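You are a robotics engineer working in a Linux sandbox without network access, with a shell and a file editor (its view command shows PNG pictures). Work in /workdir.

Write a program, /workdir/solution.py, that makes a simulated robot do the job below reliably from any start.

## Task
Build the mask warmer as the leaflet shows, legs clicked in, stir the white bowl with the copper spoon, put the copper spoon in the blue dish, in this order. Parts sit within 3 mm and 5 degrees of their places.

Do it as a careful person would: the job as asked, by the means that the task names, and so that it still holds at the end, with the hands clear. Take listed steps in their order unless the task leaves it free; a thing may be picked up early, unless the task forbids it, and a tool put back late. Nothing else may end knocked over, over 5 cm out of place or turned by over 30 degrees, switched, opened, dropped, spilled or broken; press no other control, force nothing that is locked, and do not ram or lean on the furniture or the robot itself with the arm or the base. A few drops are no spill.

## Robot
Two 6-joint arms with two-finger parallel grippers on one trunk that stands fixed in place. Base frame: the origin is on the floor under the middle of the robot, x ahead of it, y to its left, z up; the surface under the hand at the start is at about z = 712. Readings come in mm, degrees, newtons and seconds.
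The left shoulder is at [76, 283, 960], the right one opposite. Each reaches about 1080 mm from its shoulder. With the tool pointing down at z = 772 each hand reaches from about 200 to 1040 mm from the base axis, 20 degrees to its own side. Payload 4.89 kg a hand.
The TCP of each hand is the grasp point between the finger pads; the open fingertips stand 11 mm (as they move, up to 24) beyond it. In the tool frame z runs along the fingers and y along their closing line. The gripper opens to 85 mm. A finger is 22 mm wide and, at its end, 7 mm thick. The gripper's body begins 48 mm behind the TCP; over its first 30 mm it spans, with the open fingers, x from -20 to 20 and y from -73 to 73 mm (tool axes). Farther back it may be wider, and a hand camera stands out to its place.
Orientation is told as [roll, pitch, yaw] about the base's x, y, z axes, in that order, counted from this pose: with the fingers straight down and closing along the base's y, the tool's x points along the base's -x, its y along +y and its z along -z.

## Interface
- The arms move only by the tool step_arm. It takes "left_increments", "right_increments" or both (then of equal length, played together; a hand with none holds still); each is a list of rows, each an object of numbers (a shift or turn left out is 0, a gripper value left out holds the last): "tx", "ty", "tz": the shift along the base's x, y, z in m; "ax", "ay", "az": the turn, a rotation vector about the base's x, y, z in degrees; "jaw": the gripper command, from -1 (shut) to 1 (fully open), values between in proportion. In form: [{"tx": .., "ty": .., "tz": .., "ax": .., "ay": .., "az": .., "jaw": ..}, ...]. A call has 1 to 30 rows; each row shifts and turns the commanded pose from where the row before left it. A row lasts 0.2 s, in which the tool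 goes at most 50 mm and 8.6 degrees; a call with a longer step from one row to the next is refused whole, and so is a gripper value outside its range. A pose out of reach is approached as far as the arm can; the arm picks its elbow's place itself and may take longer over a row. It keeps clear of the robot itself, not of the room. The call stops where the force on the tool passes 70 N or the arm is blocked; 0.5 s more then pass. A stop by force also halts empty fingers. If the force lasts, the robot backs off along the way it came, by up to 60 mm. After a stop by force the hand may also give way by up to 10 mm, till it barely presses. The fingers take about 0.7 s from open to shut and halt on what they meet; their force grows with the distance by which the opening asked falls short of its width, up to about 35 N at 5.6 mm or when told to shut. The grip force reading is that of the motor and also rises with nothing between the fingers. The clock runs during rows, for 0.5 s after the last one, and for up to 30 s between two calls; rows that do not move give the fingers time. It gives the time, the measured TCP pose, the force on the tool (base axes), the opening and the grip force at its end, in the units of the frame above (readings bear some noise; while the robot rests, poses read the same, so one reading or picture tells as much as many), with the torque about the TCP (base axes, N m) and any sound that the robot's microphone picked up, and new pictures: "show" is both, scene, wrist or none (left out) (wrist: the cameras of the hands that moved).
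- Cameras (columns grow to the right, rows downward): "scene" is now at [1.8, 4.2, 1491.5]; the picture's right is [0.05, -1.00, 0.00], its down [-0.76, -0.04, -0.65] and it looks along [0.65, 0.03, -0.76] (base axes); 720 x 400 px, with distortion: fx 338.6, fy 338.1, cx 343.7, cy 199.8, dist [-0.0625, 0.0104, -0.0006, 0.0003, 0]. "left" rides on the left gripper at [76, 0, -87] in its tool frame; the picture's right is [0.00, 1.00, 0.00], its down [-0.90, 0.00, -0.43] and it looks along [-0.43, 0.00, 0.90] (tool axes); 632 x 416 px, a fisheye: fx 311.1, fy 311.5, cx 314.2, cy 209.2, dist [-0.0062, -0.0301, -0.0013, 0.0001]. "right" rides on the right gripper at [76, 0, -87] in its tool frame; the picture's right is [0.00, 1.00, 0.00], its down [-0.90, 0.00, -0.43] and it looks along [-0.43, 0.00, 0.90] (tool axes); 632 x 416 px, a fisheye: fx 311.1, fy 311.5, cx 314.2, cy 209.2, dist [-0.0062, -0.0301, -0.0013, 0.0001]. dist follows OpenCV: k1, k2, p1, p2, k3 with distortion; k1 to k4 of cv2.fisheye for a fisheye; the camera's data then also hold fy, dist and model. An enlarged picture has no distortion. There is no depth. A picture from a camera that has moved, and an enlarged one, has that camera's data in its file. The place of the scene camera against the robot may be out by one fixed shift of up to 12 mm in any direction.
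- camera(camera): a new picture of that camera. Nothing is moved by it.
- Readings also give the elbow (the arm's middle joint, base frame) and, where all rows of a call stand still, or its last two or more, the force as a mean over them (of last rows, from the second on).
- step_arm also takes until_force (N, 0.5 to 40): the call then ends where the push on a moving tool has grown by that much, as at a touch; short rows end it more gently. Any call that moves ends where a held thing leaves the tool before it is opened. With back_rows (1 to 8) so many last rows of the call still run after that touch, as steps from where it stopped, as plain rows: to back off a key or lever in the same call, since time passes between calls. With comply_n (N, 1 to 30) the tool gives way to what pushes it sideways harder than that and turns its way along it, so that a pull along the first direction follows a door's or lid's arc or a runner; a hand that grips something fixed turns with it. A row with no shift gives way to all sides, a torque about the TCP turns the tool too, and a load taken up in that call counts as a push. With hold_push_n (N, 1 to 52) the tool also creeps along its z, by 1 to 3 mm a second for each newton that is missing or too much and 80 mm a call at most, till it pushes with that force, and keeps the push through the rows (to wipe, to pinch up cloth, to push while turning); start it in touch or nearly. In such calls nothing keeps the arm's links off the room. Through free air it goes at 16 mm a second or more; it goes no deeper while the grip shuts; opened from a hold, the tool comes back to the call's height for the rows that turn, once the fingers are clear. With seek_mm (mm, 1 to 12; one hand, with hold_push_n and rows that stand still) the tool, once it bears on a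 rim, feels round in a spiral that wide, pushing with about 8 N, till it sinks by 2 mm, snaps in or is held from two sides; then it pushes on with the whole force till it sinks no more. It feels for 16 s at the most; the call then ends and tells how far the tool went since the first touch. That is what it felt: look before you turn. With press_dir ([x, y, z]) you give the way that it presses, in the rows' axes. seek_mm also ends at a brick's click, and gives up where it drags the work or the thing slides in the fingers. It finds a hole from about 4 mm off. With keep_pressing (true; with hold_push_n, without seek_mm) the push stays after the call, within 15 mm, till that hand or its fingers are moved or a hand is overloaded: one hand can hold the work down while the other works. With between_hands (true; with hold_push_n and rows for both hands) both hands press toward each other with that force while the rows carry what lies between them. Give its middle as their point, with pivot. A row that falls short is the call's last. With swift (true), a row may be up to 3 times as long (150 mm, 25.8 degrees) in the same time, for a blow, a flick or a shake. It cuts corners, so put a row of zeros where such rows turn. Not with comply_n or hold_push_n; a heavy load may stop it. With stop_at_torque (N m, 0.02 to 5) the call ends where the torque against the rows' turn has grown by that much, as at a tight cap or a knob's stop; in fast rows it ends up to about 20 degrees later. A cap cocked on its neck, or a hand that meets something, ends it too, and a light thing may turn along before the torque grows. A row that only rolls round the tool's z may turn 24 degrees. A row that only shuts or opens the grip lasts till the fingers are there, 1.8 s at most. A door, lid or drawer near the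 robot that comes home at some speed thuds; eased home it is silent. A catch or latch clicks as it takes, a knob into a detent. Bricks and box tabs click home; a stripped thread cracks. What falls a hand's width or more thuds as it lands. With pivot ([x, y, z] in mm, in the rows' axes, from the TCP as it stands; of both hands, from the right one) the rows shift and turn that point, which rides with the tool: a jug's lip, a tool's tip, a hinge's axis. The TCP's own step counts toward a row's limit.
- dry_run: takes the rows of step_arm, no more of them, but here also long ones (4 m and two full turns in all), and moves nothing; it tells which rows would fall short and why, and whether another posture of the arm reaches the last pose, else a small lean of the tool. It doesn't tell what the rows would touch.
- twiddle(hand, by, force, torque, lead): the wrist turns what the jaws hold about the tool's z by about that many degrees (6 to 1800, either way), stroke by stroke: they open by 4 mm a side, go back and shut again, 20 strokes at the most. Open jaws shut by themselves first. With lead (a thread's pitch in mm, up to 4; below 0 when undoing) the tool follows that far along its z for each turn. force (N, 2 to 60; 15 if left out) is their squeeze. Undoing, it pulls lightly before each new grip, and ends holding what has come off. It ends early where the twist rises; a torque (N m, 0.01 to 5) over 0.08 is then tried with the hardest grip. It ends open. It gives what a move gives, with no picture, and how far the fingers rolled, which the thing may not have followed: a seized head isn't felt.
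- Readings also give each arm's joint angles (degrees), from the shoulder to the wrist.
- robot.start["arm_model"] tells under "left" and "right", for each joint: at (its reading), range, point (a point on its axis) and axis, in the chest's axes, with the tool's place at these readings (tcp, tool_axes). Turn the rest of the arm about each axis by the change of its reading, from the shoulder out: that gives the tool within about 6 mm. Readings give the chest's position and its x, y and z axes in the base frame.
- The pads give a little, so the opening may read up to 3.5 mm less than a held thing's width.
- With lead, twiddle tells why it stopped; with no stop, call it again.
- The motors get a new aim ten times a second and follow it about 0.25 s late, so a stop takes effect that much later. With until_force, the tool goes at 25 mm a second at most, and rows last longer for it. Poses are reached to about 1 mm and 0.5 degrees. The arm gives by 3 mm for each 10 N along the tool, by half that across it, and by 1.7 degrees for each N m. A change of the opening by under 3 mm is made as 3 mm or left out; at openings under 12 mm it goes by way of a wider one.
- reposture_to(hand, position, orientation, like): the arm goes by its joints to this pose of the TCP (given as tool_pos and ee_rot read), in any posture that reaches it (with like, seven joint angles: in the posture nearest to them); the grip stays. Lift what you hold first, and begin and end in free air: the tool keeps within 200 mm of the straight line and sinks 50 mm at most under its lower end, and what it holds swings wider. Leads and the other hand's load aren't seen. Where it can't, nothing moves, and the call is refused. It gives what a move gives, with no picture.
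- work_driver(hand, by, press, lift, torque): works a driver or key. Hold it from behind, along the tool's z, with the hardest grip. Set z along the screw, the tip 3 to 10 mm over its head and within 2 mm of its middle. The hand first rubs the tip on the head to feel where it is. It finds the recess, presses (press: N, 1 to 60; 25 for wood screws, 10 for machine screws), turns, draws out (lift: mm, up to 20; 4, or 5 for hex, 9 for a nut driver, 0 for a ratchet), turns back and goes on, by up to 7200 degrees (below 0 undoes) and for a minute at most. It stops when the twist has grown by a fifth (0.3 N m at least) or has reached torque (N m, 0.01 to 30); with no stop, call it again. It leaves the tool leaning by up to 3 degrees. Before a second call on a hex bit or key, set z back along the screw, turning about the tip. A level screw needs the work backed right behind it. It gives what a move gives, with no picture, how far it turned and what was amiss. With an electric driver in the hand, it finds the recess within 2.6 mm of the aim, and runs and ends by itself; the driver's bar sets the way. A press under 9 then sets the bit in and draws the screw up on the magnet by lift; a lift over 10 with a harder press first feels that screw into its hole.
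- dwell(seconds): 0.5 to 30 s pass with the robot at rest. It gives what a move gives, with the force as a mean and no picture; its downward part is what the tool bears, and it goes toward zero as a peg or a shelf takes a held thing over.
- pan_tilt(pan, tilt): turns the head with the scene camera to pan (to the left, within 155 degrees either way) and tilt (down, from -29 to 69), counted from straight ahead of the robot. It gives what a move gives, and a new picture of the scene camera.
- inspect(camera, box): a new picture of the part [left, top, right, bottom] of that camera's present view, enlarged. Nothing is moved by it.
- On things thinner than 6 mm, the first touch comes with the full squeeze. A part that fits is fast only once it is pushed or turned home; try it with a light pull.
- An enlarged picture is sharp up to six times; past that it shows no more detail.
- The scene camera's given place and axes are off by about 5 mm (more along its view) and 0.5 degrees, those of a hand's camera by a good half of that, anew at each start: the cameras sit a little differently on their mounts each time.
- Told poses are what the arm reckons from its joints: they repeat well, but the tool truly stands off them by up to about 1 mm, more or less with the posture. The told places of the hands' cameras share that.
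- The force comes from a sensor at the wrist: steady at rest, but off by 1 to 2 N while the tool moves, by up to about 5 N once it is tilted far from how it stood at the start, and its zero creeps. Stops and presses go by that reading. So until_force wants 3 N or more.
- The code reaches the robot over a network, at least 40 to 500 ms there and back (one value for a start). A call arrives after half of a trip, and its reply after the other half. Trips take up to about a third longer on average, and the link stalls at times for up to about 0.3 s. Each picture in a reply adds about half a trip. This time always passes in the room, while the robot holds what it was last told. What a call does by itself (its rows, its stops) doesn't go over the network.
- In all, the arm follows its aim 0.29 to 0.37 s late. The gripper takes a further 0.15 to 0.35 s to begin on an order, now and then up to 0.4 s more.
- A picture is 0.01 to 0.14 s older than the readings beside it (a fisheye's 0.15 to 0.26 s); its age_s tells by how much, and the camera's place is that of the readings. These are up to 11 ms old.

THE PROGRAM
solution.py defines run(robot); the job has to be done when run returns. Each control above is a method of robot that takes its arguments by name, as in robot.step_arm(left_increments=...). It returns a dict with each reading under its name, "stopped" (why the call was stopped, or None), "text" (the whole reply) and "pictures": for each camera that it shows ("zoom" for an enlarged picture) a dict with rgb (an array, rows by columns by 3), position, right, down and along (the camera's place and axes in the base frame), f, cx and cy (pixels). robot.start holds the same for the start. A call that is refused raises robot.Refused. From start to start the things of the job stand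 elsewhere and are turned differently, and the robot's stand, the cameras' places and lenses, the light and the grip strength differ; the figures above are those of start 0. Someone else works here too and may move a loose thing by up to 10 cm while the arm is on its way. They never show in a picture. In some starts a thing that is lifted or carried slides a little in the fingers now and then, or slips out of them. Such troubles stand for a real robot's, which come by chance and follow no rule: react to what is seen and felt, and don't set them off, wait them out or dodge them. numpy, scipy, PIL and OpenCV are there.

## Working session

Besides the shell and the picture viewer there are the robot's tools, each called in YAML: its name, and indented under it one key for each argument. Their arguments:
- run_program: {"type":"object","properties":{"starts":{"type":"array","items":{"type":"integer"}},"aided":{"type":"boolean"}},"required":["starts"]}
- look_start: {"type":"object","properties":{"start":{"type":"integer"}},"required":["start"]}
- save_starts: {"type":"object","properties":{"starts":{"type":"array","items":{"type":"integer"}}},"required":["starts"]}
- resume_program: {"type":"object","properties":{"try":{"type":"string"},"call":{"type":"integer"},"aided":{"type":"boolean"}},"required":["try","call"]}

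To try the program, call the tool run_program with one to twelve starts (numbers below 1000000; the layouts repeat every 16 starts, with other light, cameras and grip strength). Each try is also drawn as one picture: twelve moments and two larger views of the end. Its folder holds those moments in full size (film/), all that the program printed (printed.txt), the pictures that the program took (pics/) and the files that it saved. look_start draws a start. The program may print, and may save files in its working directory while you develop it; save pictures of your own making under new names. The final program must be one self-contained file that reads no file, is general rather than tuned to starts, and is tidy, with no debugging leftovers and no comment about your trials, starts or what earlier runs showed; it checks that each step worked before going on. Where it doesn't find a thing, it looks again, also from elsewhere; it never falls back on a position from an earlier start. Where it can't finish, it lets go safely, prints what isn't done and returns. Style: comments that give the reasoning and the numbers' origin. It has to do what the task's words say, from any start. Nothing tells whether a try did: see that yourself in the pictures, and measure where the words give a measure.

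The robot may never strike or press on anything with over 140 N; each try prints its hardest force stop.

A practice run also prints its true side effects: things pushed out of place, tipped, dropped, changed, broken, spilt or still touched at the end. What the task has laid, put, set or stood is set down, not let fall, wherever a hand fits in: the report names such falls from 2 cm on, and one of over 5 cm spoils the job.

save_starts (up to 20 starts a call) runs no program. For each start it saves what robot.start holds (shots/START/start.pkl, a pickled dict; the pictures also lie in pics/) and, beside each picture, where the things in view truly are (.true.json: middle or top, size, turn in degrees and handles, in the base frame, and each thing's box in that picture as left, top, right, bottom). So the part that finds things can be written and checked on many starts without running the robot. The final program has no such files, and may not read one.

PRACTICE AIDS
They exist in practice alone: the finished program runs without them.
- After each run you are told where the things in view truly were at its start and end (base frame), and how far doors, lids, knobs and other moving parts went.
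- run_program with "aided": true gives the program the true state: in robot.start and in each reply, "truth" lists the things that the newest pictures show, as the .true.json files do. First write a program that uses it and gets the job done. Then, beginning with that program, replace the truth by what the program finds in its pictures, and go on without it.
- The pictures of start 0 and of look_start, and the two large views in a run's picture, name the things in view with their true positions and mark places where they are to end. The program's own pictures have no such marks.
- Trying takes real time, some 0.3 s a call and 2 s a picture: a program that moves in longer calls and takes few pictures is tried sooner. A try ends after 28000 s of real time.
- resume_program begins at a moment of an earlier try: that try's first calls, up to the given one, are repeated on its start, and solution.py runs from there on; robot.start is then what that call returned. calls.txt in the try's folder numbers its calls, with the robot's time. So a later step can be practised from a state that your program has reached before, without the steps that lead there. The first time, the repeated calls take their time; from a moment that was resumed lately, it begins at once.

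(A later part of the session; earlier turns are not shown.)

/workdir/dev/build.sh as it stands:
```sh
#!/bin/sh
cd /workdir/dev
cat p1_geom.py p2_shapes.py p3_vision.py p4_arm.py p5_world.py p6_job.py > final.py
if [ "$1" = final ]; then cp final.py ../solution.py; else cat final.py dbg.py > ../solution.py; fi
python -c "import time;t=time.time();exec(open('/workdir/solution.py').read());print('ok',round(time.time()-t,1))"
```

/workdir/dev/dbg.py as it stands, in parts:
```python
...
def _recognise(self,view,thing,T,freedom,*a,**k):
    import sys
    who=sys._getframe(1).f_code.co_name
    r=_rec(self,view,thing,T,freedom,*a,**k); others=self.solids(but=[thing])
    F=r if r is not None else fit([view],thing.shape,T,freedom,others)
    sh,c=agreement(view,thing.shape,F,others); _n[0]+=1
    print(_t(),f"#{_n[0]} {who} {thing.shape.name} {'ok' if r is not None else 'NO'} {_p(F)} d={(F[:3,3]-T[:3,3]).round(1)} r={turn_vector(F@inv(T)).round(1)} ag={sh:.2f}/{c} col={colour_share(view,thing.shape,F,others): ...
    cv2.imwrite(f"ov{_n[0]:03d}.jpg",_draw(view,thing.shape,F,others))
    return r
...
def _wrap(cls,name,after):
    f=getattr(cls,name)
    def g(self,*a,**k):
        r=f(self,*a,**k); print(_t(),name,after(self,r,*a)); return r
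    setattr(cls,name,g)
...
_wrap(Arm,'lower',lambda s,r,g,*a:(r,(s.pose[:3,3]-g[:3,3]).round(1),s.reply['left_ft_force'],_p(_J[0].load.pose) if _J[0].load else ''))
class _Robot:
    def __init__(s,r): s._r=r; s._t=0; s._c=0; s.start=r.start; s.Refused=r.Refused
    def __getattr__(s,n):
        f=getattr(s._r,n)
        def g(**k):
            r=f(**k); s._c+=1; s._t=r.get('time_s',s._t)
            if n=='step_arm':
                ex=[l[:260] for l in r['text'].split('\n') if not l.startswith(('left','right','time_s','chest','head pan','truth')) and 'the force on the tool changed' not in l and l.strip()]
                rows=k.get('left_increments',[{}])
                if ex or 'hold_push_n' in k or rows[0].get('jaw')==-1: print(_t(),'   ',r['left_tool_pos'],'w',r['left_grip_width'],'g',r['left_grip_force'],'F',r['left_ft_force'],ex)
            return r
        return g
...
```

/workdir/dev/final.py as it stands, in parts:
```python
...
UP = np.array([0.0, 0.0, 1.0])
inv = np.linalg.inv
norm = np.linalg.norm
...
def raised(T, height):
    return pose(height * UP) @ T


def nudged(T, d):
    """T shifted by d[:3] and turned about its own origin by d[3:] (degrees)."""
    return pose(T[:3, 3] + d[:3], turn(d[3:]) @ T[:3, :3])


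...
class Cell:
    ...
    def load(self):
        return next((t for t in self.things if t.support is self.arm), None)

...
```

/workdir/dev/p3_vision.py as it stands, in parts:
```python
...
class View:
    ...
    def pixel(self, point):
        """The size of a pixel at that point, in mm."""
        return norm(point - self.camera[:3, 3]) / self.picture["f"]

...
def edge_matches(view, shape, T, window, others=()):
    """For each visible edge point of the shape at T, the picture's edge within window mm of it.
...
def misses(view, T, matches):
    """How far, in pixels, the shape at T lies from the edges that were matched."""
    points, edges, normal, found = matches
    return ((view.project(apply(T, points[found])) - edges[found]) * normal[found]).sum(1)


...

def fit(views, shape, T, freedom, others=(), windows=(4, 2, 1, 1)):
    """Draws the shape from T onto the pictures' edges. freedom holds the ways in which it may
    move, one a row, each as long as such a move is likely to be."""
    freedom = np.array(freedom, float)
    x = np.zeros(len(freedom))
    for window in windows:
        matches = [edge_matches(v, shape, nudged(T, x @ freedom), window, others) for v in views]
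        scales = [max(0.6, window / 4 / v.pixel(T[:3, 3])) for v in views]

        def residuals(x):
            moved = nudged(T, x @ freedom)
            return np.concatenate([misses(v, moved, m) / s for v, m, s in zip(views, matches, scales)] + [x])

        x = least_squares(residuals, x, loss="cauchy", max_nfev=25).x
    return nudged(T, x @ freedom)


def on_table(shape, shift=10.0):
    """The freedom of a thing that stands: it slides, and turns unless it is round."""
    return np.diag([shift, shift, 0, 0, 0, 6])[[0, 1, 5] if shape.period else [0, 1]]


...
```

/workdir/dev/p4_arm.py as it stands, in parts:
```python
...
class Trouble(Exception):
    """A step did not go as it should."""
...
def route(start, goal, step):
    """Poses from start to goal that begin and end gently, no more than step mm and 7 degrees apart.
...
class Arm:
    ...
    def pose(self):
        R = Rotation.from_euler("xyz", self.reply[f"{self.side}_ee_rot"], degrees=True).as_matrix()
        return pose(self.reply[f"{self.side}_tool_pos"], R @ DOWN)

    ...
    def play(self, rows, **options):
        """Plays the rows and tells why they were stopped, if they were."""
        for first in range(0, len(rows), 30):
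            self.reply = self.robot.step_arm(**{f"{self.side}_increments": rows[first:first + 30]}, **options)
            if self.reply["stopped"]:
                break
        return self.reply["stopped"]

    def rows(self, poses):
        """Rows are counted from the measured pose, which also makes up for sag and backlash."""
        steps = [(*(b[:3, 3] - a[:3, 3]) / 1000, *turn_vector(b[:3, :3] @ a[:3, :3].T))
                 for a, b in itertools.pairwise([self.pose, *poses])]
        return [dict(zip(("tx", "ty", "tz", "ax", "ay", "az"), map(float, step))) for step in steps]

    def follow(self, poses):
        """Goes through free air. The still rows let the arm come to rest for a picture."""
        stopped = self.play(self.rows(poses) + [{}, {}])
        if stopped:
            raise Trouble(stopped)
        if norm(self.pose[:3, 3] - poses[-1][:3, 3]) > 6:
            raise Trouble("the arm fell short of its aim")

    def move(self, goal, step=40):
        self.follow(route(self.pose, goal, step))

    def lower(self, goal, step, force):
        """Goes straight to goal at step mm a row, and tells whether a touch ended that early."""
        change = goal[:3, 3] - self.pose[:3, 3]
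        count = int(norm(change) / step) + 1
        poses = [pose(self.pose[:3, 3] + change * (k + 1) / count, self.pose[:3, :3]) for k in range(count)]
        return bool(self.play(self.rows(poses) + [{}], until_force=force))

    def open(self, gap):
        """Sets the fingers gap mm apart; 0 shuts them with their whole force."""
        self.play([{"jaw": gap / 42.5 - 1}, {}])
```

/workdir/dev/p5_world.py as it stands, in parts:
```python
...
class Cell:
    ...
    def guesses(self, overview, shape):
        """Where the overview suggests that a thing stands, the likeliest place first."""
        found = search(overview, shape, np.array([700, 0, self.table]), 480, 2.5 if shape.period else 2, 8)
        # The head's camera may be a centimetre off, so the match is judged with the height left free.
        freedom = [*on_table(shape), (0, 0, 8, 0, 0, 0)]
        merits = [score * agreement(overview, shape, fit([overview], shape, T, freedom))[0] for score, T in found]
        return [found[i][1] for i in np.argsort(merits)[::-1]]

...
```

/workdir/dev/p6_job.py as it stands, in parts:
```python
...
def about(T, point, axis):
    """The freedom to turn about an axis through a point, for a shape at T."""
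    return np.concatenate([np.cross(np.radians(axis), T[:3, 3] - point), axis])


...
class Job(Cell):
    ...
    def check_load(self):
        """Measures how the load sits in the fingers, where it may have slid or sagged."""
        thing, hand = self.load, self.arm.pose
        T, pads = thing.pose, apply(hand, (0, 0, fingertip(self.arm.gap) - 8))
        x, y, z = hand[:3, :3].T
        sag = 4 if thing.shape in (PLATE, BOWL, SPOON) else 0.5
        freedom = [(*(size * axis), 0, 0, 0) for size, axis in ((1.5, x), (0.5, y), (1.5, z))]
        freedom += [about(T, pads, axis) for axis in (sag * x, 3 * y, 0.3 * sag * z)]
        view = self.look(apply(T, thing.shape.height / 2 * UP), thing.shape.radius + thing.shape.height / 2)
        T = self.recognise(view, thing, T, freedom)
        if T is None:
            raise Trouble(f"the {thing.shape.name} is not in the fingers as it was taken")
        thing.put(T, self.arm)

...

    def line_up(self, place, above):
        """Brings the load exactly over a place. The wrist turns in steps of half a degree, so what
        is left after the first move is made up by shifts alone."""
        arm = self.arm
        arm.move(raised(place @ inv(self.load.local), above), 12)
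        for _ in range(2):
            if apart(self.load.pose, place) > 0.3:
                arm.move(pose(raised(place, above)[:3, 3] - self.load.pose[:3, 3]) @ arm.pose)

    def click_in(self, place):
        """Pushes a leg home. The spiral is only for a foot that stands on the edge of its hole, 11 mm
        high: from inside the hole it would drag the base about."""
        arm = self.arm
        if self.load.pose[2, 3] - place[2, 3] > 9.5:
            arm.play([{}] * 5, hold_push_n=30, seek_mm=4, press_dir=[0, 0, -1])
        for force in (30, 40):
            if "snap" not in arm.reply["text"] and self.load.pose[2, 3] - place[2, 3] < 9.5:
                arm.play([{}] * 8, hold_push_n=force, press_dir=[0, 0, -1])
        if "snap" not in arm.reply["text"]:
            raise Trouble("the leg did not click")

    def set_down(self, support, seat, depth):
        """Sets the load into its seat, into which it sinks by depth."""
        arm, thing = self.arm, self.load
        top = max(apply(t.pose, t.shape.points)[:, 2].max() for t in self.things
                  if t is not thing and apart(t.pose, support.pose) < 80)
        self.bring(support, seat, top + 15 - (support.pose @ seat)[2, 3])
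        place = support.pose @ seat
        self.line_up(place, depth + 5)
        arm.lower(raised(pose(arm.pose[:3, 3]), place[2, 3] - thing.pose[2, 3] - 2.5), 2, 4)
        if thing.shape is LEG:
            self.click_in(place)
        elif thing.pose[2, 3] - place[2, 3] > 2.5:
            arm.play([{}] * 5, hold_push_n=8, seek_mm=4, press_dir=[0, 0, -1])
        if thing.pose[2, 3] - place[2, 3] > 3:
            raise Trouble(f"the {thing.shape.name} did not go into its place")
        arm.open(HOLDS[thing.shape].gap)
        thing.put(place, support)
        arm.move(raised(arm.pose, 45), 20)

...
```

View /tmp/a.png

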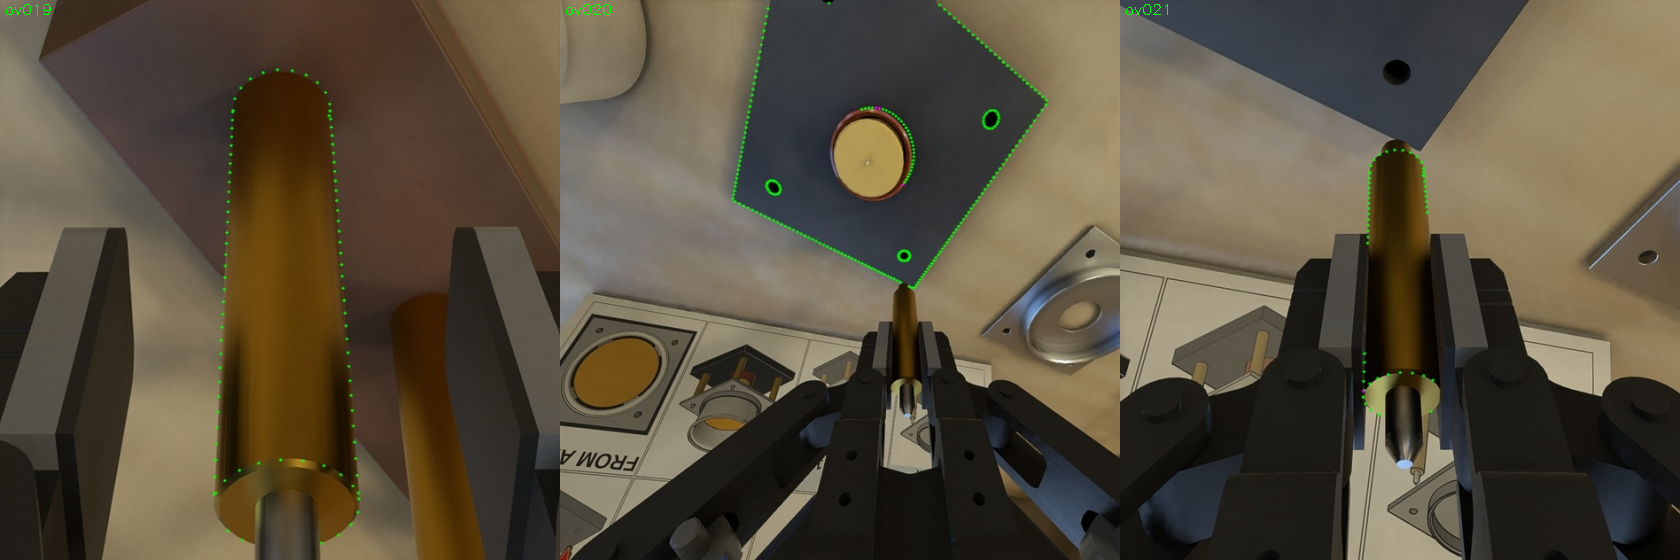

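```bash
cd /workdir/dev; python - <<'E'
s=open('p3_vision.py').read()
i=s.index("def fit("); j=s.index("def on_table")
s=s[:i]+'''def fit(view, shape, T, freedom, others=(), windows=(4, 2, 1, 1)):
    """Draws the shape from T onto the picture's edges. freedom holds the ways in which it may
    move, one a row, each as long as such a move is likely to be."""
    freedom = np.array(freedom, float)
    x, unit = np.zeros(len(freedom)), np.eye(len(freedom))
    for window in windows:
        matches = edge_matches(view, shape, nudged(T, x @ freedom), window, others)
        scale = max(0.6, window / 4 / view.pixel(T[:3, 3]))
        for _ in range(3):
            miss, *moved = [misses(view, nudged(T, (x + d) @ freedom), matches) / scale for d in (0, *0.01 * unit)]
            slopes = (moved - miss) / 0.01
            # Stray edges count less. Neighbours err alike, so all together count as 20 readings.
            weights = 20 / max(20, len(miss)) / (1 + miss ** 2)
            x -= np.linalg.solve(slopes * weights @ slopes.T + unit, slopes * weights @ miss + x)
    return nudged(T, x @ freedom)


'''+s[j:]
open('p3_vision.py','w').write(s)
for f in ('p5_world.py','dbg.py'):
    s=open(f).read().replace("fit([overview]","fit(overview").replace("fit([view]","fit(view"); open(f,'w').write(s)
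s=open('p6_job.py').read()
s=s.replace("((1.5, x), (0.5, y), (1.5, z))","((0.4, x), (0.5, y), (2, UP))")
s=s.replace('''        if "snap" not in arm.reply["text"]:
            raise Trouble("the leg did not click")
''','''        clicked = "snap" in arm.reply["text"]
        arm.ease_off()
        if not clicked:
            raise Trouble("the leg did not click")
''')
s=s.replace('''            arm.play([{}] * 5, hold_push_n=8, seek_mm=4, press_dir=[0, 0, -1])
''','''            arm.play([{}] * 5, hold_push_n=8, seek_mm=4, press_dir=[0, 0, -1])
            arm.ease_off()
''')
open('p6_job.py','w').write(s)
s=open('p4_arm.py').read()
s=s.replace('''    def open(self''','''    def ease_off(self):
        """Takes back a downward push: the arm gives by 0.3 mm for each newton."""
        self.play([{"tz": max(0, self.reply[f"{self.side}_ft_force"][2]) * 0.3 / 2000}] * 2 + [{}])

    def open(self''')
open('p4_arm.py','w').write(s)
s=open('dbg.py').read()
s=s.replace("class _Robot:","_wrap(Arm,'ease_off',lambda s,r:(s.reply['left_tool_pos'],s.reply['left_ft_force']))\nclass _Robot:")
open('dbg.py','w').write(s)
E
./build.sh
```

```text
ok 0.4
```

run_program:
  starts: [0]

```text
start 0: the program ran to its end; ended at 207 s after 113 calls; force stops 0; side effects: none; picture: runs/015_start0/film.png
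truly, at the start (base frame, mm): red candle cup middle [580.0, -33.0, 727.0], turned 127.0 degrees; beeswax candle middle [462.0, -5.0, 732.0], turned 83.0 degrees; warming plate middle [963.0, 151.0, 721.0], turned 45.0 degrees; white bowl middle [645.0, -150.0, 744.0], turned -42.0 degrees; brass leg middle [901.0, 318.0, 765.0], turned -69.0 degrees; brass leg middle [854.0, 300.0, 765.0], turned -69.0 degrees; brass leg middle [808.0, 282.0, 765.0], turned -69.0 degrees; brass leg middle [761.0, 264.0, 765.0], turned -69.0 degrees; copper spoon middle [648.0, 102.0, 720.0], turned 61.0 degrees; blue dish top [537.0, -240.0, 715.0], turned -39.0 degrees; blue dish middle [537.0, -240.0, 719.0], turned -39.0 degrees; flat oil bottle middle [512.0, -389.0, 721.0], turned -55.0 degrees; leaflet middle [995.0, -173.0, 845.0], turned -120.0 degrees; warmer base middle [768.0, -4.0, 722.0], turned -135.0 degrees; wrapped shea bar middle [446.0, -333.0, 722.0], turned -127.0 degrees; second window handle middle [803.0, -652.0, 1077.0], turned to 0.0 degrees (shut 0.0, open 90.0)
truly, at the end (base frame, mm): red candle cup middle [768.0, -4.0, 734.0], turned 142.0 degrees; beeswax candle middle [768.0, -4.0, 743.0], turned 98.0 degrees; warming plate middle [963.0, 151.0, 721.0], turned 45.0 degrees; white bowl middle [645.0, -150.0, 744.0], turned -42.0 degrees; brass leg middle [901.0, 318.0, 765.0], turned -69.0 degrees; brass leg middle [854.0, 300.0, 765.0], turned -69.0 degrees; brass leg middle [768.0, -78.0, 766.0], turned -106.0 degrees; brass leg middle [841.0, -4.0, 766.0], turned -74.0 degrees; copper spoon middle [648.0, 102.0, 720.0], turned 61.0 degrees; blue dish top [537.0, -240.0, 715.0], turned -39.0 degrees; warmer base middle [768.0, -4.0, 722.0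], turned -135.0 degrees; leaflet middle [995.0, -173.0, 845.0], turned -120.0 degrees; blue dish middle [537.0, -240.0, 719.0], turned -39.0 degrees; leg block middle [831.0, 291.0, 722.0], turned -159.0 degrees; flat oil bottle middle [512.0, -389.0, 721.0], turned -55.0 degrees; wrapped shea bar middle [446.0, -333.0, 722.0], turned -127.0 degrees
truly, parts that move: second window handle turns from 0 (shut) to 90 (open) degrees: 0 at the start, 0 to 0 on the way, 0 at the end; pink gift box left side turns from 90 (shut) to 0 (open) degrees: 0 at the start, 0 to 0 on the way, 0 at the end; pink gift box left back ear turns from 90 (shut) to 0 (open) degrees: 0 at the start, 0 to 0 on the way, 0 at the end; pink gift box inner wall turns from 90 (shut) to 0 (open) degrees: 0 at the start, 0 to 0 on the way, 0 at the end
cpu 8 troubles 1 | <run_path>.Trouble: the arm fell short of its aim
```

```bash
cd /workdir; d=$(ls -d runs/*_start0 | tail -1); cut -c1-220 $d/log.txt | sed -n '31,200p' | grep -v "confirm.* ok\|spot.* ok\|^  File\|~~~" | head -80
```

```text
[130s c69] plan ('leg', 'pick', array([ -1., 564.,  -7.]), 'lean', 10, 'place', array([-20., 738.,   5.]))
[140s c74] lower (False, array([ 0.6,  0.4, -0.2]), [0.0, -0.3, -0.6], '')
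[142s c76]     [759.3, 264.2, 789.1] w 14.0 g 35.2 F [0.0, -0.7, -0.4] []
[149s c80] #21 check_load leg ok (841.7,-4.6,778.7 y14.8 t0.4) d=[0.2 0.3 0.5] r=[-0.3  0.2 -0.1] ag=0.96/45 col=1.00
[154s c83] line_up [ 0.37 -0.8  15.53]
[156s c84] lower (True, array([-0.3,  0.5, 12.1]), [-0.3, 1.3, -1.2], '(841.9,-4.5,731.3 y15.4 t0.1)')
[159s c85]     [839.2, -3.8, 788.9] w 14.0 g 34.7 F [-0.4, 0.6, 0.3] ['the left tool went since the first touch: [-0.2, 0.4, -9.6]', 'heard: snap', 'stopped in row 5 (left hand): it sank and bears again, or is held from 
[160s c86] ease_off ([839.2, -3.8, 788.9], [-0.3, 0.3, -1.0])
[167s c91] #22 check_seated leg ok (842.2,-4.5,721.1 y15.0 t0.4) d=[ 0.3 -0.1 -0.6] r=[-0.3 -0.3 -0. ] ag=0.99/96 col=1.00
[172s c94] plan ('leg', 'pick', array([ -0., 652.,   6.]), 'lean', 0, 'place', array([-26., 759.,  -4.]))
[182s c99] lower (False, array([ 0.1,  0.1, -0.1]), [0.1, 0.1, -0.7], '')
[184s c101]     [808.4, 281.7, 787.7] w 13.6 g 34.4 F [0.3, -0.2, -0.3] []
[191s c105] #27 check_load leg ok (769.0,-77.3,824.7 y-14.9 t0.3) d=[-0.1  0.5 -1.5] r=[ 0.1  0.5 -0. ] ag=0.90/41 col=1.00
[197s c108] line_up [ 0.67 -0.25 16.49]
[199s c109] lower (True, array([-0.1,  0.2, 11.4]), [-0.3, -0.1, -2.1], '(768.4,-78.2,730.6 y-14.9 t0.3)')
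[202s c110]     [768.4, -78.4, 789.0] w 13.6 g 34.8 F [-8.2, 5.3, 29.0] ['heard: snap']
[203s c111] ease_off ([768.5, -78.5, 789.0], [-3.8, 3.2, 13.3])
[207s c113] TROUBLE the arm fell short of its aim
Traceback (most recent call last):
<run_path>.Trouble: the arm fell short of its aim
```

```bash
cd /workdir/dev
python - <<'E'
s=open('p6_job.py').read()
i=s.index("    def line_up"); j=s.index("    def set_down")
s=s[:i]+'''    def line_up(self, place, above):
        """Brings the load exactly over a place. The arm's aim goes in steps of a millimetre and
        half a degree, so what the first move leaves is made up in whole millimetres."""
        arm = self.arm
        arm.move(raised(place @ inv(self.load.local), above), 12)
        miss = np.round(0.9 * (place - self.load.pose)[:2, 3])
        if miss.any():
            arm.move(pose((*miss, 0)) @ arm.pose)

    def click_in(self, place):
        """Pushes a leg home. A light push first sinks a foot that is in its hole, which is 11 mm
        deep. Only one that stays high gets the spiral, which from inside would drag the base about."""
        arm = self.arm
        clicked = arm.push(12)
        if not clicked and self.load.pose[2, 3] - place[2, 3] > 6:
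            arm.ease_off()
            clicked = arm.push(30, seek_mm=4)
        for force in (30, 42):
            if not clicked and self.load.pose[2, 3] - place[2, 3] < 6:
                clicked = arm.push(force)
        arm.ease_off()
        if not clicked:
            raise Trouble("the leg did not click")

'''+s[j:]
s=s.replace("arm.play([{}] * 5, hold_push_n=8, seek_mm=4, press_dir=[0, 0, -1])","arm.push(8, seek_mm=4)")
s=s.replace("arm.lower(raised(pose(arm.pose[:3, 3]), place[2, 3] - thing.pose[2, 3] - 2.5), 2, 4)","arm.lower(raised(arm.pose, place[2, 3] - thing.pose[2, 3] - 2.5), 2, 4)")
open('p6_job.py','w').write(s)
s=open('p4_arm.py').read()
i=s.index("    def ease_off"); j=s.index("    def open(")
s=s[:i]+'''    def push(self, force, **options):
        """Pushes straight down, and tells whether something was heard to snap in."""
        self.play([{}] * 6, hold_push_n=force, press_dir=[0, 0, -1], **options)
        return "heard: snap" in self.reply["text"]

    def ease_off(self):
        """Takes back a push, which leaves the aim about half a millimetre too deep for each newton."""
        for _ in range(3):
            force = self.reply[f"{self.side}_ft_force"][2]
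            if force > 2.5:
                self.play([{"tz": force * 0.48 / 2000}] * 2 + [{}, {}])

'''+s[j:]
s=s.replace('''        stopped = self.play(self.rows(poses) + [{}, {}])
        if stopped:
            raise Trouble(stopped)
        if norm(self.pose[:3, 3] - poses[-1][:3, 3]) > 6:
            raise Trouble("the arm fell short of its aim")
''','''        for _ in range(2):
            stopped = self.play(self.rows(poses) + [{}, {}])
            if stopped:
                raise Trouble(stopped)
            if norm(self.pose[:3, 3] - poses[-1][:3, 3]) < 3:
                return
            poses = route(self.pose, poses[-1], 15)
        raise Trouble("the arm fell short of its aim")
''')
open('p4_arm.py','w').write(s)
E
./build.sh
```

```text
ok 0.3
```

run_program:
  starts: [0]

```text
start 0: the program ran to its end; ended at 318 s after 176 calls; force stops 0; side effects: warm plate is still touched; picture: runs/016_start0/film.png
truly, at the start (base frame, mm): red candle cup middle [580.0, -33.0, 727.0], turned 127.0 degrees; beeswax candle middle [462.0, -5.0, 732.0], turned 83.0 degrees; warming plate middle [963.0, 151.0, 721.0], turned 45.0 degrees; white bowl middle [645.0, -150.0, 744.0], turned -42.0 degrees; brass leg middle [901.0, 318.0, 765.0], turned -69.0 degrees; brass leg middle [854.0, 300.0, 765.0], turned -69.0 degrees; brass leg middle [808.0, 282.0, 765.0], turned -69.0 degrees; brass leg middle [761.0, 264.0, 765.0], turned -69.0 degrees; copper spoon middle [648.0, 102.0, 720.0], turned 61.0 degrees; blue dish top [537.0, -240.0, 715.0], turned -39.0 degrees; blue dish middle [537.0, -240.0, 719.0], turned -39.0 degrees; flat oil bottle middle [512.0, -389.0, 721.0], turned -55.0 degrees; leaflet middle [995.0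, -173.0, 845.0], turned -120.0 degrees; warmer base middle [768.0, -4.0, 722.0], turned -135.0 degrees; wrapped shea bar middle [446.0, -333.0, 722.0], turned -127.0 degrees; second window handle middle [803.0, -652.0, 1077.0], turned to 0.0 degrees (shut 0.0, open 90.0)
truly, at the end (base frame, mm): red candle cup middle [768.0, -4.0, 734.0], turned 141.0 degrees; beeswax candle middle [768.0, -4.0, 743.0], turned 98.0 degrees; warming plate middle [767.0, -4.0, 829.0], turned 47.0 degrees; white bowl middle [645.0, -150.0, 744.0], turned -42.0 degrees; brass leg middle [694.0, -4.0, 766.0], turned -106.0 degrees; brass leg middle [768.0, 70.0, 766.0], turned -90.0 degrees; brass leg middle [768.0, -78.0, 766.0], turned -105.0 degrees; brass leg middle [841.0, -4.0, 766.0], turned -74.0 degrees; copper spoon middle [648.0, 102.0, 720.0], turned 61.0 degrees; blue dish top [537.0, -240.0, 715.0], turned -39.0 degrees; warmer base middle [768.0, -4.0, 722.0], turned -135.0 degrees; leaflet middle [995.0, -173.0, 845.0], turned -120.0 degrees; blue dish middle [537.0, -240.0, 719.0], turned -39.0 degrees; leg block middle [831.0, 291.0, 722.0], turned -159.0 degrees; wrapped shea bar middle [446.0, -333.0, 722.0], turned -127.0 degrees; flat oil bottle middle [512.0, -389.0, 721.0], turned -55.0 degrees
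truly, parts that move: second window handle turns from 0 (shut) to 90 (open) degrees: 0 at the start, 0 to 0 on the way, 0 at the end; pink gift box left side turns from 90 (shut) to 0 (open) degrees: 0 at the start, 0 to 0 on the way, 0 at the end; pink gift box left back ear turns from 90 (shut) to 0 (open) degrees: 0 at the start, 0 to 0 on the way, 0 at the end; pink gift box inner wall turns from 90 (shut) to 0 (open) degrees: 0 at the start, 0 to 0 on the way, 0 at the end
cpu 9 troubles 1 | <run_path>.Trouble: the plate is not in the fingers as it was taken
```

```bash
cd /workdir; d=$(ls -d runs/*_start0 | tail -1); cut -c1-180 $d/log.txt | sed -n '34,200p' | grep -v "confirm.* ok\|spot.* ok\|^  File\|~~~\|lower (False" | head -80
```

```text
[136s c72]     [759.0, 263.7, 789.8] w 14.0 g 35.2 F [-0.6, 0.1, -0.3] []
[143s c76] #21 check_load leg ok (842.0,-2.9,777.6 y14.6 t0.5) d=[0.1 0.8 0.4] r=[ 0.   0.4 -0. ] ag=0.91/47 col=1.00
[146s c77] line_up [ 0.31 -0.38 16.3 ]
[147s c78] lower (True, array([-0.6,  0. , 11.5]), [0.4, -0.1, -1.6], '(841.5,-4.5,730.7 y15.1 t0.2)')
[149s c79]     [838.8, -4.0, 790.8] w 14.0 g 35.2 F [-0.4, 2.1, 11.3] []
[151s c80]     [839.5, -3.9, 786.6] w 14.0 g 35.0 F [-4.8, 3.9, 26.1] ['heard: snap']
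[154s c82] ease_off ([839.5, -3.9, 786.6], [2.8, 0.0, 1.2])
[162s c87] #22 check_seated leg ok (842.2,-4.2,721.2 y15.0 t0.4) d=[ 0.4 -0.  -0.5] r=[-0.3 -0.2  0. ] ag=1.00/96 col=1.00
[166s c90] plan ('leg', 'pick', array([ -0., 652.,   7.]), 'lean', 0, 'place', array([-26., 758.,  -4.]))
[178s c97]     [808.4, 281.8, 787.2] w 13.6 g 34.5 F [0.1, -0.5, 0.7] []
[185s c101] #27 check_load leg ok (769.1,-76.6,825.8 y-14.7 t0.7) d=[ 0.3  0.9 -0.2] r=[ 0.2  0.4 -0. ] ag=0.93/40 col=1.00
[190s c103] line_up [ 0.11 -0.37 15.58]
[193s c104] lower (True, array([0. , 0.3, 3.1]), [-0.1, 1.5, 0.3], '(768.3,-77.7,722.3 y-15.3 t0.4)')
[195s c105]     [768.3, -78.8, 788.3] w 13.6 g 34.8 F [-2.8, 3.0, 11.7] []
[197s c106]     [768.2, -78.4, 787.1] w 13.6 g 34.5 F [-5.5, 6.0, 29.6] ['heard: snap']
[198s c107] ease_off ([768.1, -78.3, 787.1], [1.5, 1.5, 2.5])
[206s c112] #28 check_seated leg ok (768.7,-78.0,721.0 y-15.0 t0.4) d=[ 0.8  0.1 -0.7] r=[-0.3 -0.2  0. ] ag=0.98/95 col=1.00
[212s c115] plan ('leg', 'pick', array([  1., 696.,   5.]), 'lean', 0, 'place', array([-17., 682.,   2.]))
[223s c122]     [854.9, 299.9, 787.5] w 13.6 g 34.7 F [-0.2, 0.6, -0.4] []
[230s c126] #33 check_load leg ok (768.0,69.7,825.4 y0.2 t0.5) d=[-0.2  0.9 -0.4] r=[ 0.1  0.6 -0. ] ag=0.95/39 col=1.00
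[233s c127] line_up [-0.06 -0.05 16.49]
[236s c128] lower (True, array([0.1, 0.2, 3.2]), [-0.1, 0.1, 0.6], '(768.4,69.0,722.4 y-0.3 t0.1)')
[238s c129]     [768.4, 68.4, 788.9] w 13.6 g 34.8 F [-2.6, 1.0, 11.0] []
[240s c130]     [768.2, 68.9, 788.0] w 13.6 g 34.3 F [-8.7, 4.3, 28.9] ['heard: snap']
[241s c131] ease_off ([768.2, 68.9, 788.0], [-0.7, 0.5, 2.2])
[248s c136] #34 check_seated leg ok (768.5,69.2,721.2 y-0.0 t0.4) d=[ 0.1  0.3 -0.5] r=[-0.3 -0.3  0. ] ag=1.00/96 col=1.00
[253s c139] plan ('leg', 'pick', array([  2., 740.,   4.]), 'lean', 0, 'place', array([-24., 656.,  -6.]))
[265s c146]     [901.1, 318.0, 787.6] w 13.6 g 34.6 F [0.5, -0.5, 0.2] []
[273s c150] #39 check_load leg ok (694.9,-3.9,825.9 y-15.0 t0.6) d=[0.  0.8 0.1] r=[-0.1  0.7 -0. ] ag=0.60/60 col=1.00
[276s c151] line_up [-0.14  0.31 16.5 ]
[279s c152] lower (True, array([ 0.1, -0.2,  4.7]), [0.3, -0.2, 0.4], '(694.7,-4.4,723.9 y-15.0 t0.2)')
[281s c153]     [694.0, -5.2, 789.9] w 13.6 g 34.9 F [-0.4, 1.1, 11.3] []
[283s c154]     [694.8, -5.1, 784.4] w 13.6 g 34.7 F [-1.9, 2.5, 21.5] ['heard: snap']
[284s c155] ease_off ([694.9, -5.2, 784.4], [2.4, 0.3, 2.0])
[292s c160] #40 check_seated leg ok (694.8,-4.4,721.1 y-15.0 t0.3) d=[ 0.2  0.2 -0.6] r=[-0.2 -0.2 -0. ] ag=0.98/95 col=1.00
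[297s c163] plan ('plate', 'pick', array([-11., 777., -19.]), 'lean', 10, 'place', array([-25., 679.,  -5.]))
[308s c169] lower (True, array([-0.1, -0.2,  2.7]), [0.2, -0.5, 0.1], '')
[311s c172]     [931.3, 104.2, 743.5] w 4.4 g 32.2 F [0.6, -0.5, 0.3] []
[317s c176] #45 check_load plate NO (767.1,-3.6,825.5 y46.8 t1.9) d=[-1.6  0.5 -1. ] r=[0.5 1.6 1.4] ag=0.40/296 col=1.00
[317s c176] TROUBLE the plate is not in the fingers as it was taken
n.py", line 1086, in run
    try: _run(_Robot(robot))
    Job(robot).work()
    self.fit_part(plate, base, flat(0, 0, 87), 12)
    self.set_down(support, seat, depth)
    self.bring(support, seat, top + 15 - (support.pose @ seat)[2, 3])
    self.check_load()
    raise Trouble(f"the {thing.shape.name} is not in the fingers as it was taken")
<run_path>.Trouble: the plate is not in the fingers as it was taken
```

```bash
cd /workdir/dev; wc -l p*.py dbg.py; cat build.sh; cat p1_geom.py p2_shapes.py
```

```text
   68 p1_geom.py
  179 p2_shapes.py
  198 p3_vision.py
  115 p4_arm.py
  214 p5_world.py
  251 p6_job.py
   65 dbg.py
 1090 total
#!/bin/sh
cd /workdir/dev
cat p1_geom.py p2_shapes.py p3_vision.py p4_arm.py p5_world.py p6_job.py > final.py
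if [ "$1" = final ]; then cp final.py ../solution.py; else cat final.py dbg.py > ../solution.py; fi
python -c "import time;t=time.time();exec(open('/workdir/solution.py').read());print('ok',round(time.time()-t,1))"
import functools
import itertools

import cv2
import numpy as np
from scipy.ndimage import median_filter
from scipy.optimize import least_squares
from scipy.spatial.transform import Rotation


# ------------------------------------------------------------------ poses
# A pose is a 4x4 matrix, in mm, in the base frame unless it is said otherwise.

TABLE = 712.0
UP = np.array([0.0, 0.0, 1.0])
inv = np.linalg.inv
norm = np.linalg.norm


def turn(vector):
    """Rotation matrix of a rotation vector in degrees."""
    return Rotation.from_rotvec(np.asarray(vector, float), degrees=True).as_matrix()


def turn_vector(R):
    return Rotation.from_matrix(R[:3, :3]).as_rotvec(degrees=True)


def pose(place=(0, 0, 0), R=np.eye(3)):
    T = np.eye(4)
    T[:3, :3], T[:3, 3] = R, place
    return T


def flat(x, y, z, yaw=0.0):
    return pose((x, y, z), turn(yaw * UP))


def raised(T, height):
    return pose(height * UP) @ T


def nudged(T, d):
    """T shifted by d[:3] and turned about its own origin by d[3:] (degrees)."""
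    return pose(T[:3, 3] + d[:3], turn(d[3:]) @ T[:3, :3])


def apply(T, points):
    return np.asarray(points, float) @ T[:3, :3].T + T[:3, 3]


def heading(vector):
    return np.degrees(np.arctan2(vector[1], vector[0]))


def tilt(T):
    """Angle between a part's own up and the vertical."""
    return np.degrees(np.arccos(np.clip(T[2, 2], -1, 1)))


def apart(A, B):
    """Level distance between two poses."""
    return norm(A[:2, 3] - B[:2, 3])


def wrap(angle, period=360):
    return (angle + period / 2) % period - period / 2


# ------------------------------------------------------------------ shapes
# The parts are found by their edges, which hold up under any light. Each shape has its
# origin in the middle of its underside. The sizes were measured in enlarged pictures.

def line(*corners, step=3.0):
    """Points along a chain of corners, each with its direction."""
    rows = []
    for a, b in itertools.pairwise(np.array(corners, float)):
        count = max(1, round(norm(b - a) / step))
        share = (np.arange(count)[:, None] + 0.5) / count
        rows.append(np.hstack([a + share * (b - a), np.tile((b - a) / norm(b - a), (count, 1))]))
    return np.vstack(rows)


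def circle(radius, z, x=0.0, y=0.0):
    a = np.linspace(0, 2 * np.pi, int(np.clip(3 * radius, 20, 90)), endpoint=False)
    c, s = np.cos(a), np.sin(a)
    return np.column_stack([x + radius * c, y + radius * s, z + 0 * a, -s, c, 0 * a])


def oblong(x, y, z, corner=0.0):
    """A rectangle of these half sizes with rounded corners."""
    angles = np.radians(np.linspace(0, 90, 5 if corner else 1))
    ring = [(sx * (x - corner) + corner * np.cos(a + k * np.pi / 2),
             sy * (y - corner) + corner * np.sin(a + k * np.pi / 2), z)
            for k, (sx, sy) in enumerate([(1, 1), (-1, 1), (-1, -1), (1, -1)]) for a in angles]
    return line(*ring, ring[0])


class Box:
    def __init__(self, low, high):
        self.low, self.high = np.minimum(low, high), np.maximum(low, high)

    def crossed(self, start, way):
        a, b = (self.low - start) / way, (self.high - start) / way
        enter, leave = np.minimum(a, b).max(1), np.maximum(a, b).min(1)
        return np.maximum(enter, 0) < np.minimum(leave, 1)

    def points(self):
        """Points on its faces, closer together than a leg is thick."""
        ticks = [np.linspace(a, b, int((b - a) / 9) + 2) for a, b in zip(self.low, self.high)]
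        grid = np.stack(np.meshgrid(*ticks), -1).reshape(-1, 3)
        return grid[((grid == self.low) | (grid == self.high)).any(1)]


class Tube:
    """An upright tube, solid if its inner radius is 0."""

    def __init__(self, inner, outer, low, high):
        self.inner, self.outer, self.low, self.high = inner, outer, low, high

    def crossed(self, start, way):
        ends = np.clip((np.array([[self.low], [self.high]]) - start[:, 2]) / way[:, 2], 0, 1)
        first, last = ends.min(0), ends.max(0)
        nearest = -(start[:, :2] * way[:, :2]).sum(1) / (way[:, :2] ** 2).sum(1)
        radii = [norm(start[:, :2] + t[:, None] * way[:, :2], axis=1)
                 for t in (first, last, np.clip(nearest, first, last))]
        return (first < last) & (radii[2] < self.outer) & (np.maximum(*radii[:2]) >= self.inner)

    def points(self):
        return np.vstack([circle(self.outer, z)[:, :3] for z in (self.low, self.high)])


class Shape:
    """edges: points with directions. solids: what hides edges. walls: round walls, whose outline
    depends on the viewpoint, as (radius, z) below and above. period: the turn after which it
    looks the same (0 if round). colour: a test, and points where it should hold."""

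    def __init__(self, name, edges, solids=(), walls=(), period=0, colour=None, patch=None):
        self.name, self.edges = name, np.vstack(edges)
        self.solids, self.walls, self.period = solids, walls, period
        self.colour, self.patch = colour, patch
        self.radius = norm(self.edges[:, :2], axis=1).max()
        self.points = np.vstack([self.edges[::3, :3], *(solid.points() for solid in solids)])
        self.height = self.points[:, 2].max()

    def outline(self, T, eye):
        """The edges as seen from the point eye, in the shape's own frame."""
        eye = apply(inv(T), eye)
        rows = [self.edges]
        for (r0, z0), (r1, z1) in self.walls:
            slope = (r1 - r0) / (z1 - z0)
            reach = (r0 + slope * (eye[2] - z0)) / max(norm(eye[:2]), 1e-6)
            if abs(reach) < 1:
                for side in (-1, 1):
                    a = np.arctan2(eye[1], eye[0]) + side * np.arccos(reach)
                    out = np.array([np.cos(a), np.sin(a), 0])
                    rows.append(line(r0 * out + z0 * UP, r1 * out + z1 * UP, step=2.0))
        return np.vstack(rows)


def disc(inner, outer, z):
    return np.vstack([circle(r, z)[::3, :3] for r in np.linspace(inner, outer, 3)])


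# Colours are told against the table around the thing, which takes the light's own colour out:
# how much lighter, redder (red over green) and yellower (green over blue), in logarithms.
def glass_red(light, red, yellow):
    return (light < -0.2) & (red > 0.26)


def wax(light, red, yellow):
    return (light > 0.02) & (red < 0.09) & (yellow - red > 0.08)


def oil(light, red, yellow):
    return yellow > 0.3


def blue(light, red, yellow):
    return (light > -0.3) & (red + yellow < -0.3)


def slate(light, red, yellow):
    return (light < -0.1) & (red + yellow < -0.15)


def walnut(light, red, yellow):
    return (light < -0.2) & (red > 0)


def copper(light, red, yellow):
    return red > 0.11


SOCKETS = [(x, y) for x in (-52, 52) for y in (-52, 52)]
SLOTS = [(x, 0) for x in (-75, -25, 25, 75)]
BASE = Shape("base", [oblong(75, 75, 20), circle(25, 20)] + [circle(4.5, 20, *s) for s in SOCKETS],
             [Box((-74, -74, 0), (74, 74, 19.5))], period=90,
             colour=slate, patch=disc(35, 65, 20))
BLOCK = Shape("leg block", [oblong(100, 25, 20)], [Box((-99, -24, 0), (99, 24, 19.5))], period=180,
              colour=walnut, patch=oblong(92, 18, 20)[::2, :3])
CUP = Shape("cup", [circle(24, 30), circle(21, 30), circle(24, 0)], [Tube(21.5, 23.5, 0, 29.5)],
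            [((24, 0), (24, 30))], colour=glass_red, patch=disc(17, 22, 30))
CANDLE = Shape("candle", [circle(18.9, 39.3), circle(18.9, 1)], [Tube(0, 18.4, 0, 39)],
               [((19, 1), (19, 39))], colour=wax, patch=disc(5, 14, 40))
LEG = Shape("leg", [circle(7, 77), circle(7, 11)], [Tube(0, 3.5, 0, 11), Tube(0, 6.7, 11, 76.5), Tube(0, 3.2, 77, 89)],
            [((7, 11), (7, 77))])
PLATE = Shape("plate", [oblong(70, 70, 5), circle(20, 5), circle(55.5, 18.5), circle(53.5, 16)]
              + [circle(4, 5, *s) for s in SOCKETS],
              [Box((-69, -69, 0), (69, 69, 4.5)), Tube(54.5, 57.5, 5, 17.5)], period=90)
BOWL = Shape("bowl", [circle(61.2, 63), circle(59, 64.5), circle(49, 22)],
             [Tube(0, 51, 0, 20), Tube(51.5, 54, 20, 45), Tube(54, 57, 45, 58), Tube(56.5, 60.5, 58, 62.5)],
             colour=oil, patch=disc(30, 44, 22))
DISH = Shape("dish", [oblong(107, 37, 13, 18)], [Box((-100, -30, 0), (100, 30, 3))], period=180,
             colour=blue, patch=oblong(80, 15, 5)[::2, :3])
# One side of the spoon, from the end of its handle to the tip of its bowl: x, half width, z.
SPOON_SIDE = np.array([
    (-87.5, 0, 2), (-85, 4.2, 2), (-80, 6.2, 2.5), (-64, 6, 5), (-44, 5, 8), (-24, 3.5, 11.8), (-4, 2.8, 15),
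    (16, 2, 14.5), (26, 2, 11), (34.5, 2, 8), (37, 7, 8), (44, 12.8, 8), (53, 15.9, 8), (62, 16.5, 8),
    (73, 14, 8), (82, 8.5, 8), (87.5, 0, 8)])
SPOON = Shape("spoon", [line(*SPOON_SIDE), line(*SPOON_SIDE * (1, -1, 1))], period=360,
              colour=copper, patch=np.vstack([line((-75, 0, 4), (0, 0, 15))[:, :3],
                                                 disc(4, 11, 6) + (60, 0, 0)]))


def fingertip(gap):
    """How far the fingertips stand beyond the TCP: the linkage swings them on an arc."""
    return np.interp(gap, [0, 14, 25, 37, 48, 60, 85], [23.9, 24.4, 24.0, 22.8, 21.2, 18.8, 11.1])


def hand_solids(gap):
    """The gripper in the tool frame, a little oversize, for masking it in its camera's pictures."""
    tip, half = fingertip(gap), gap / 2
    solids = [Box((-40, -48, -260), (40, 48, -62))]
    for s in (-1, 1):
        solids += [Box((-13, s * (half - 0.7), tip - 40), (13, s * (half + 10), tip + 2)),
                   Box((-11, s * half, tip - 40), (11, s * (half + 17), tip - 5)),
                   Box((-21, s * (half - 1), tip - 60), (21, s * (half + 24), tip - 38)),
                   Box((-21, s * 5, -85), (21, s * 76, tip - 56))]
    return solids



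@functools.cache
def hand_points(gap):
    """Points all over the gripper and the housing of its camera, in the tool frame."""
    return np.vstack([box.points() for box in [*hand_solids(gap), Box((45, -24, -125), (102, 24, -70))]])
```

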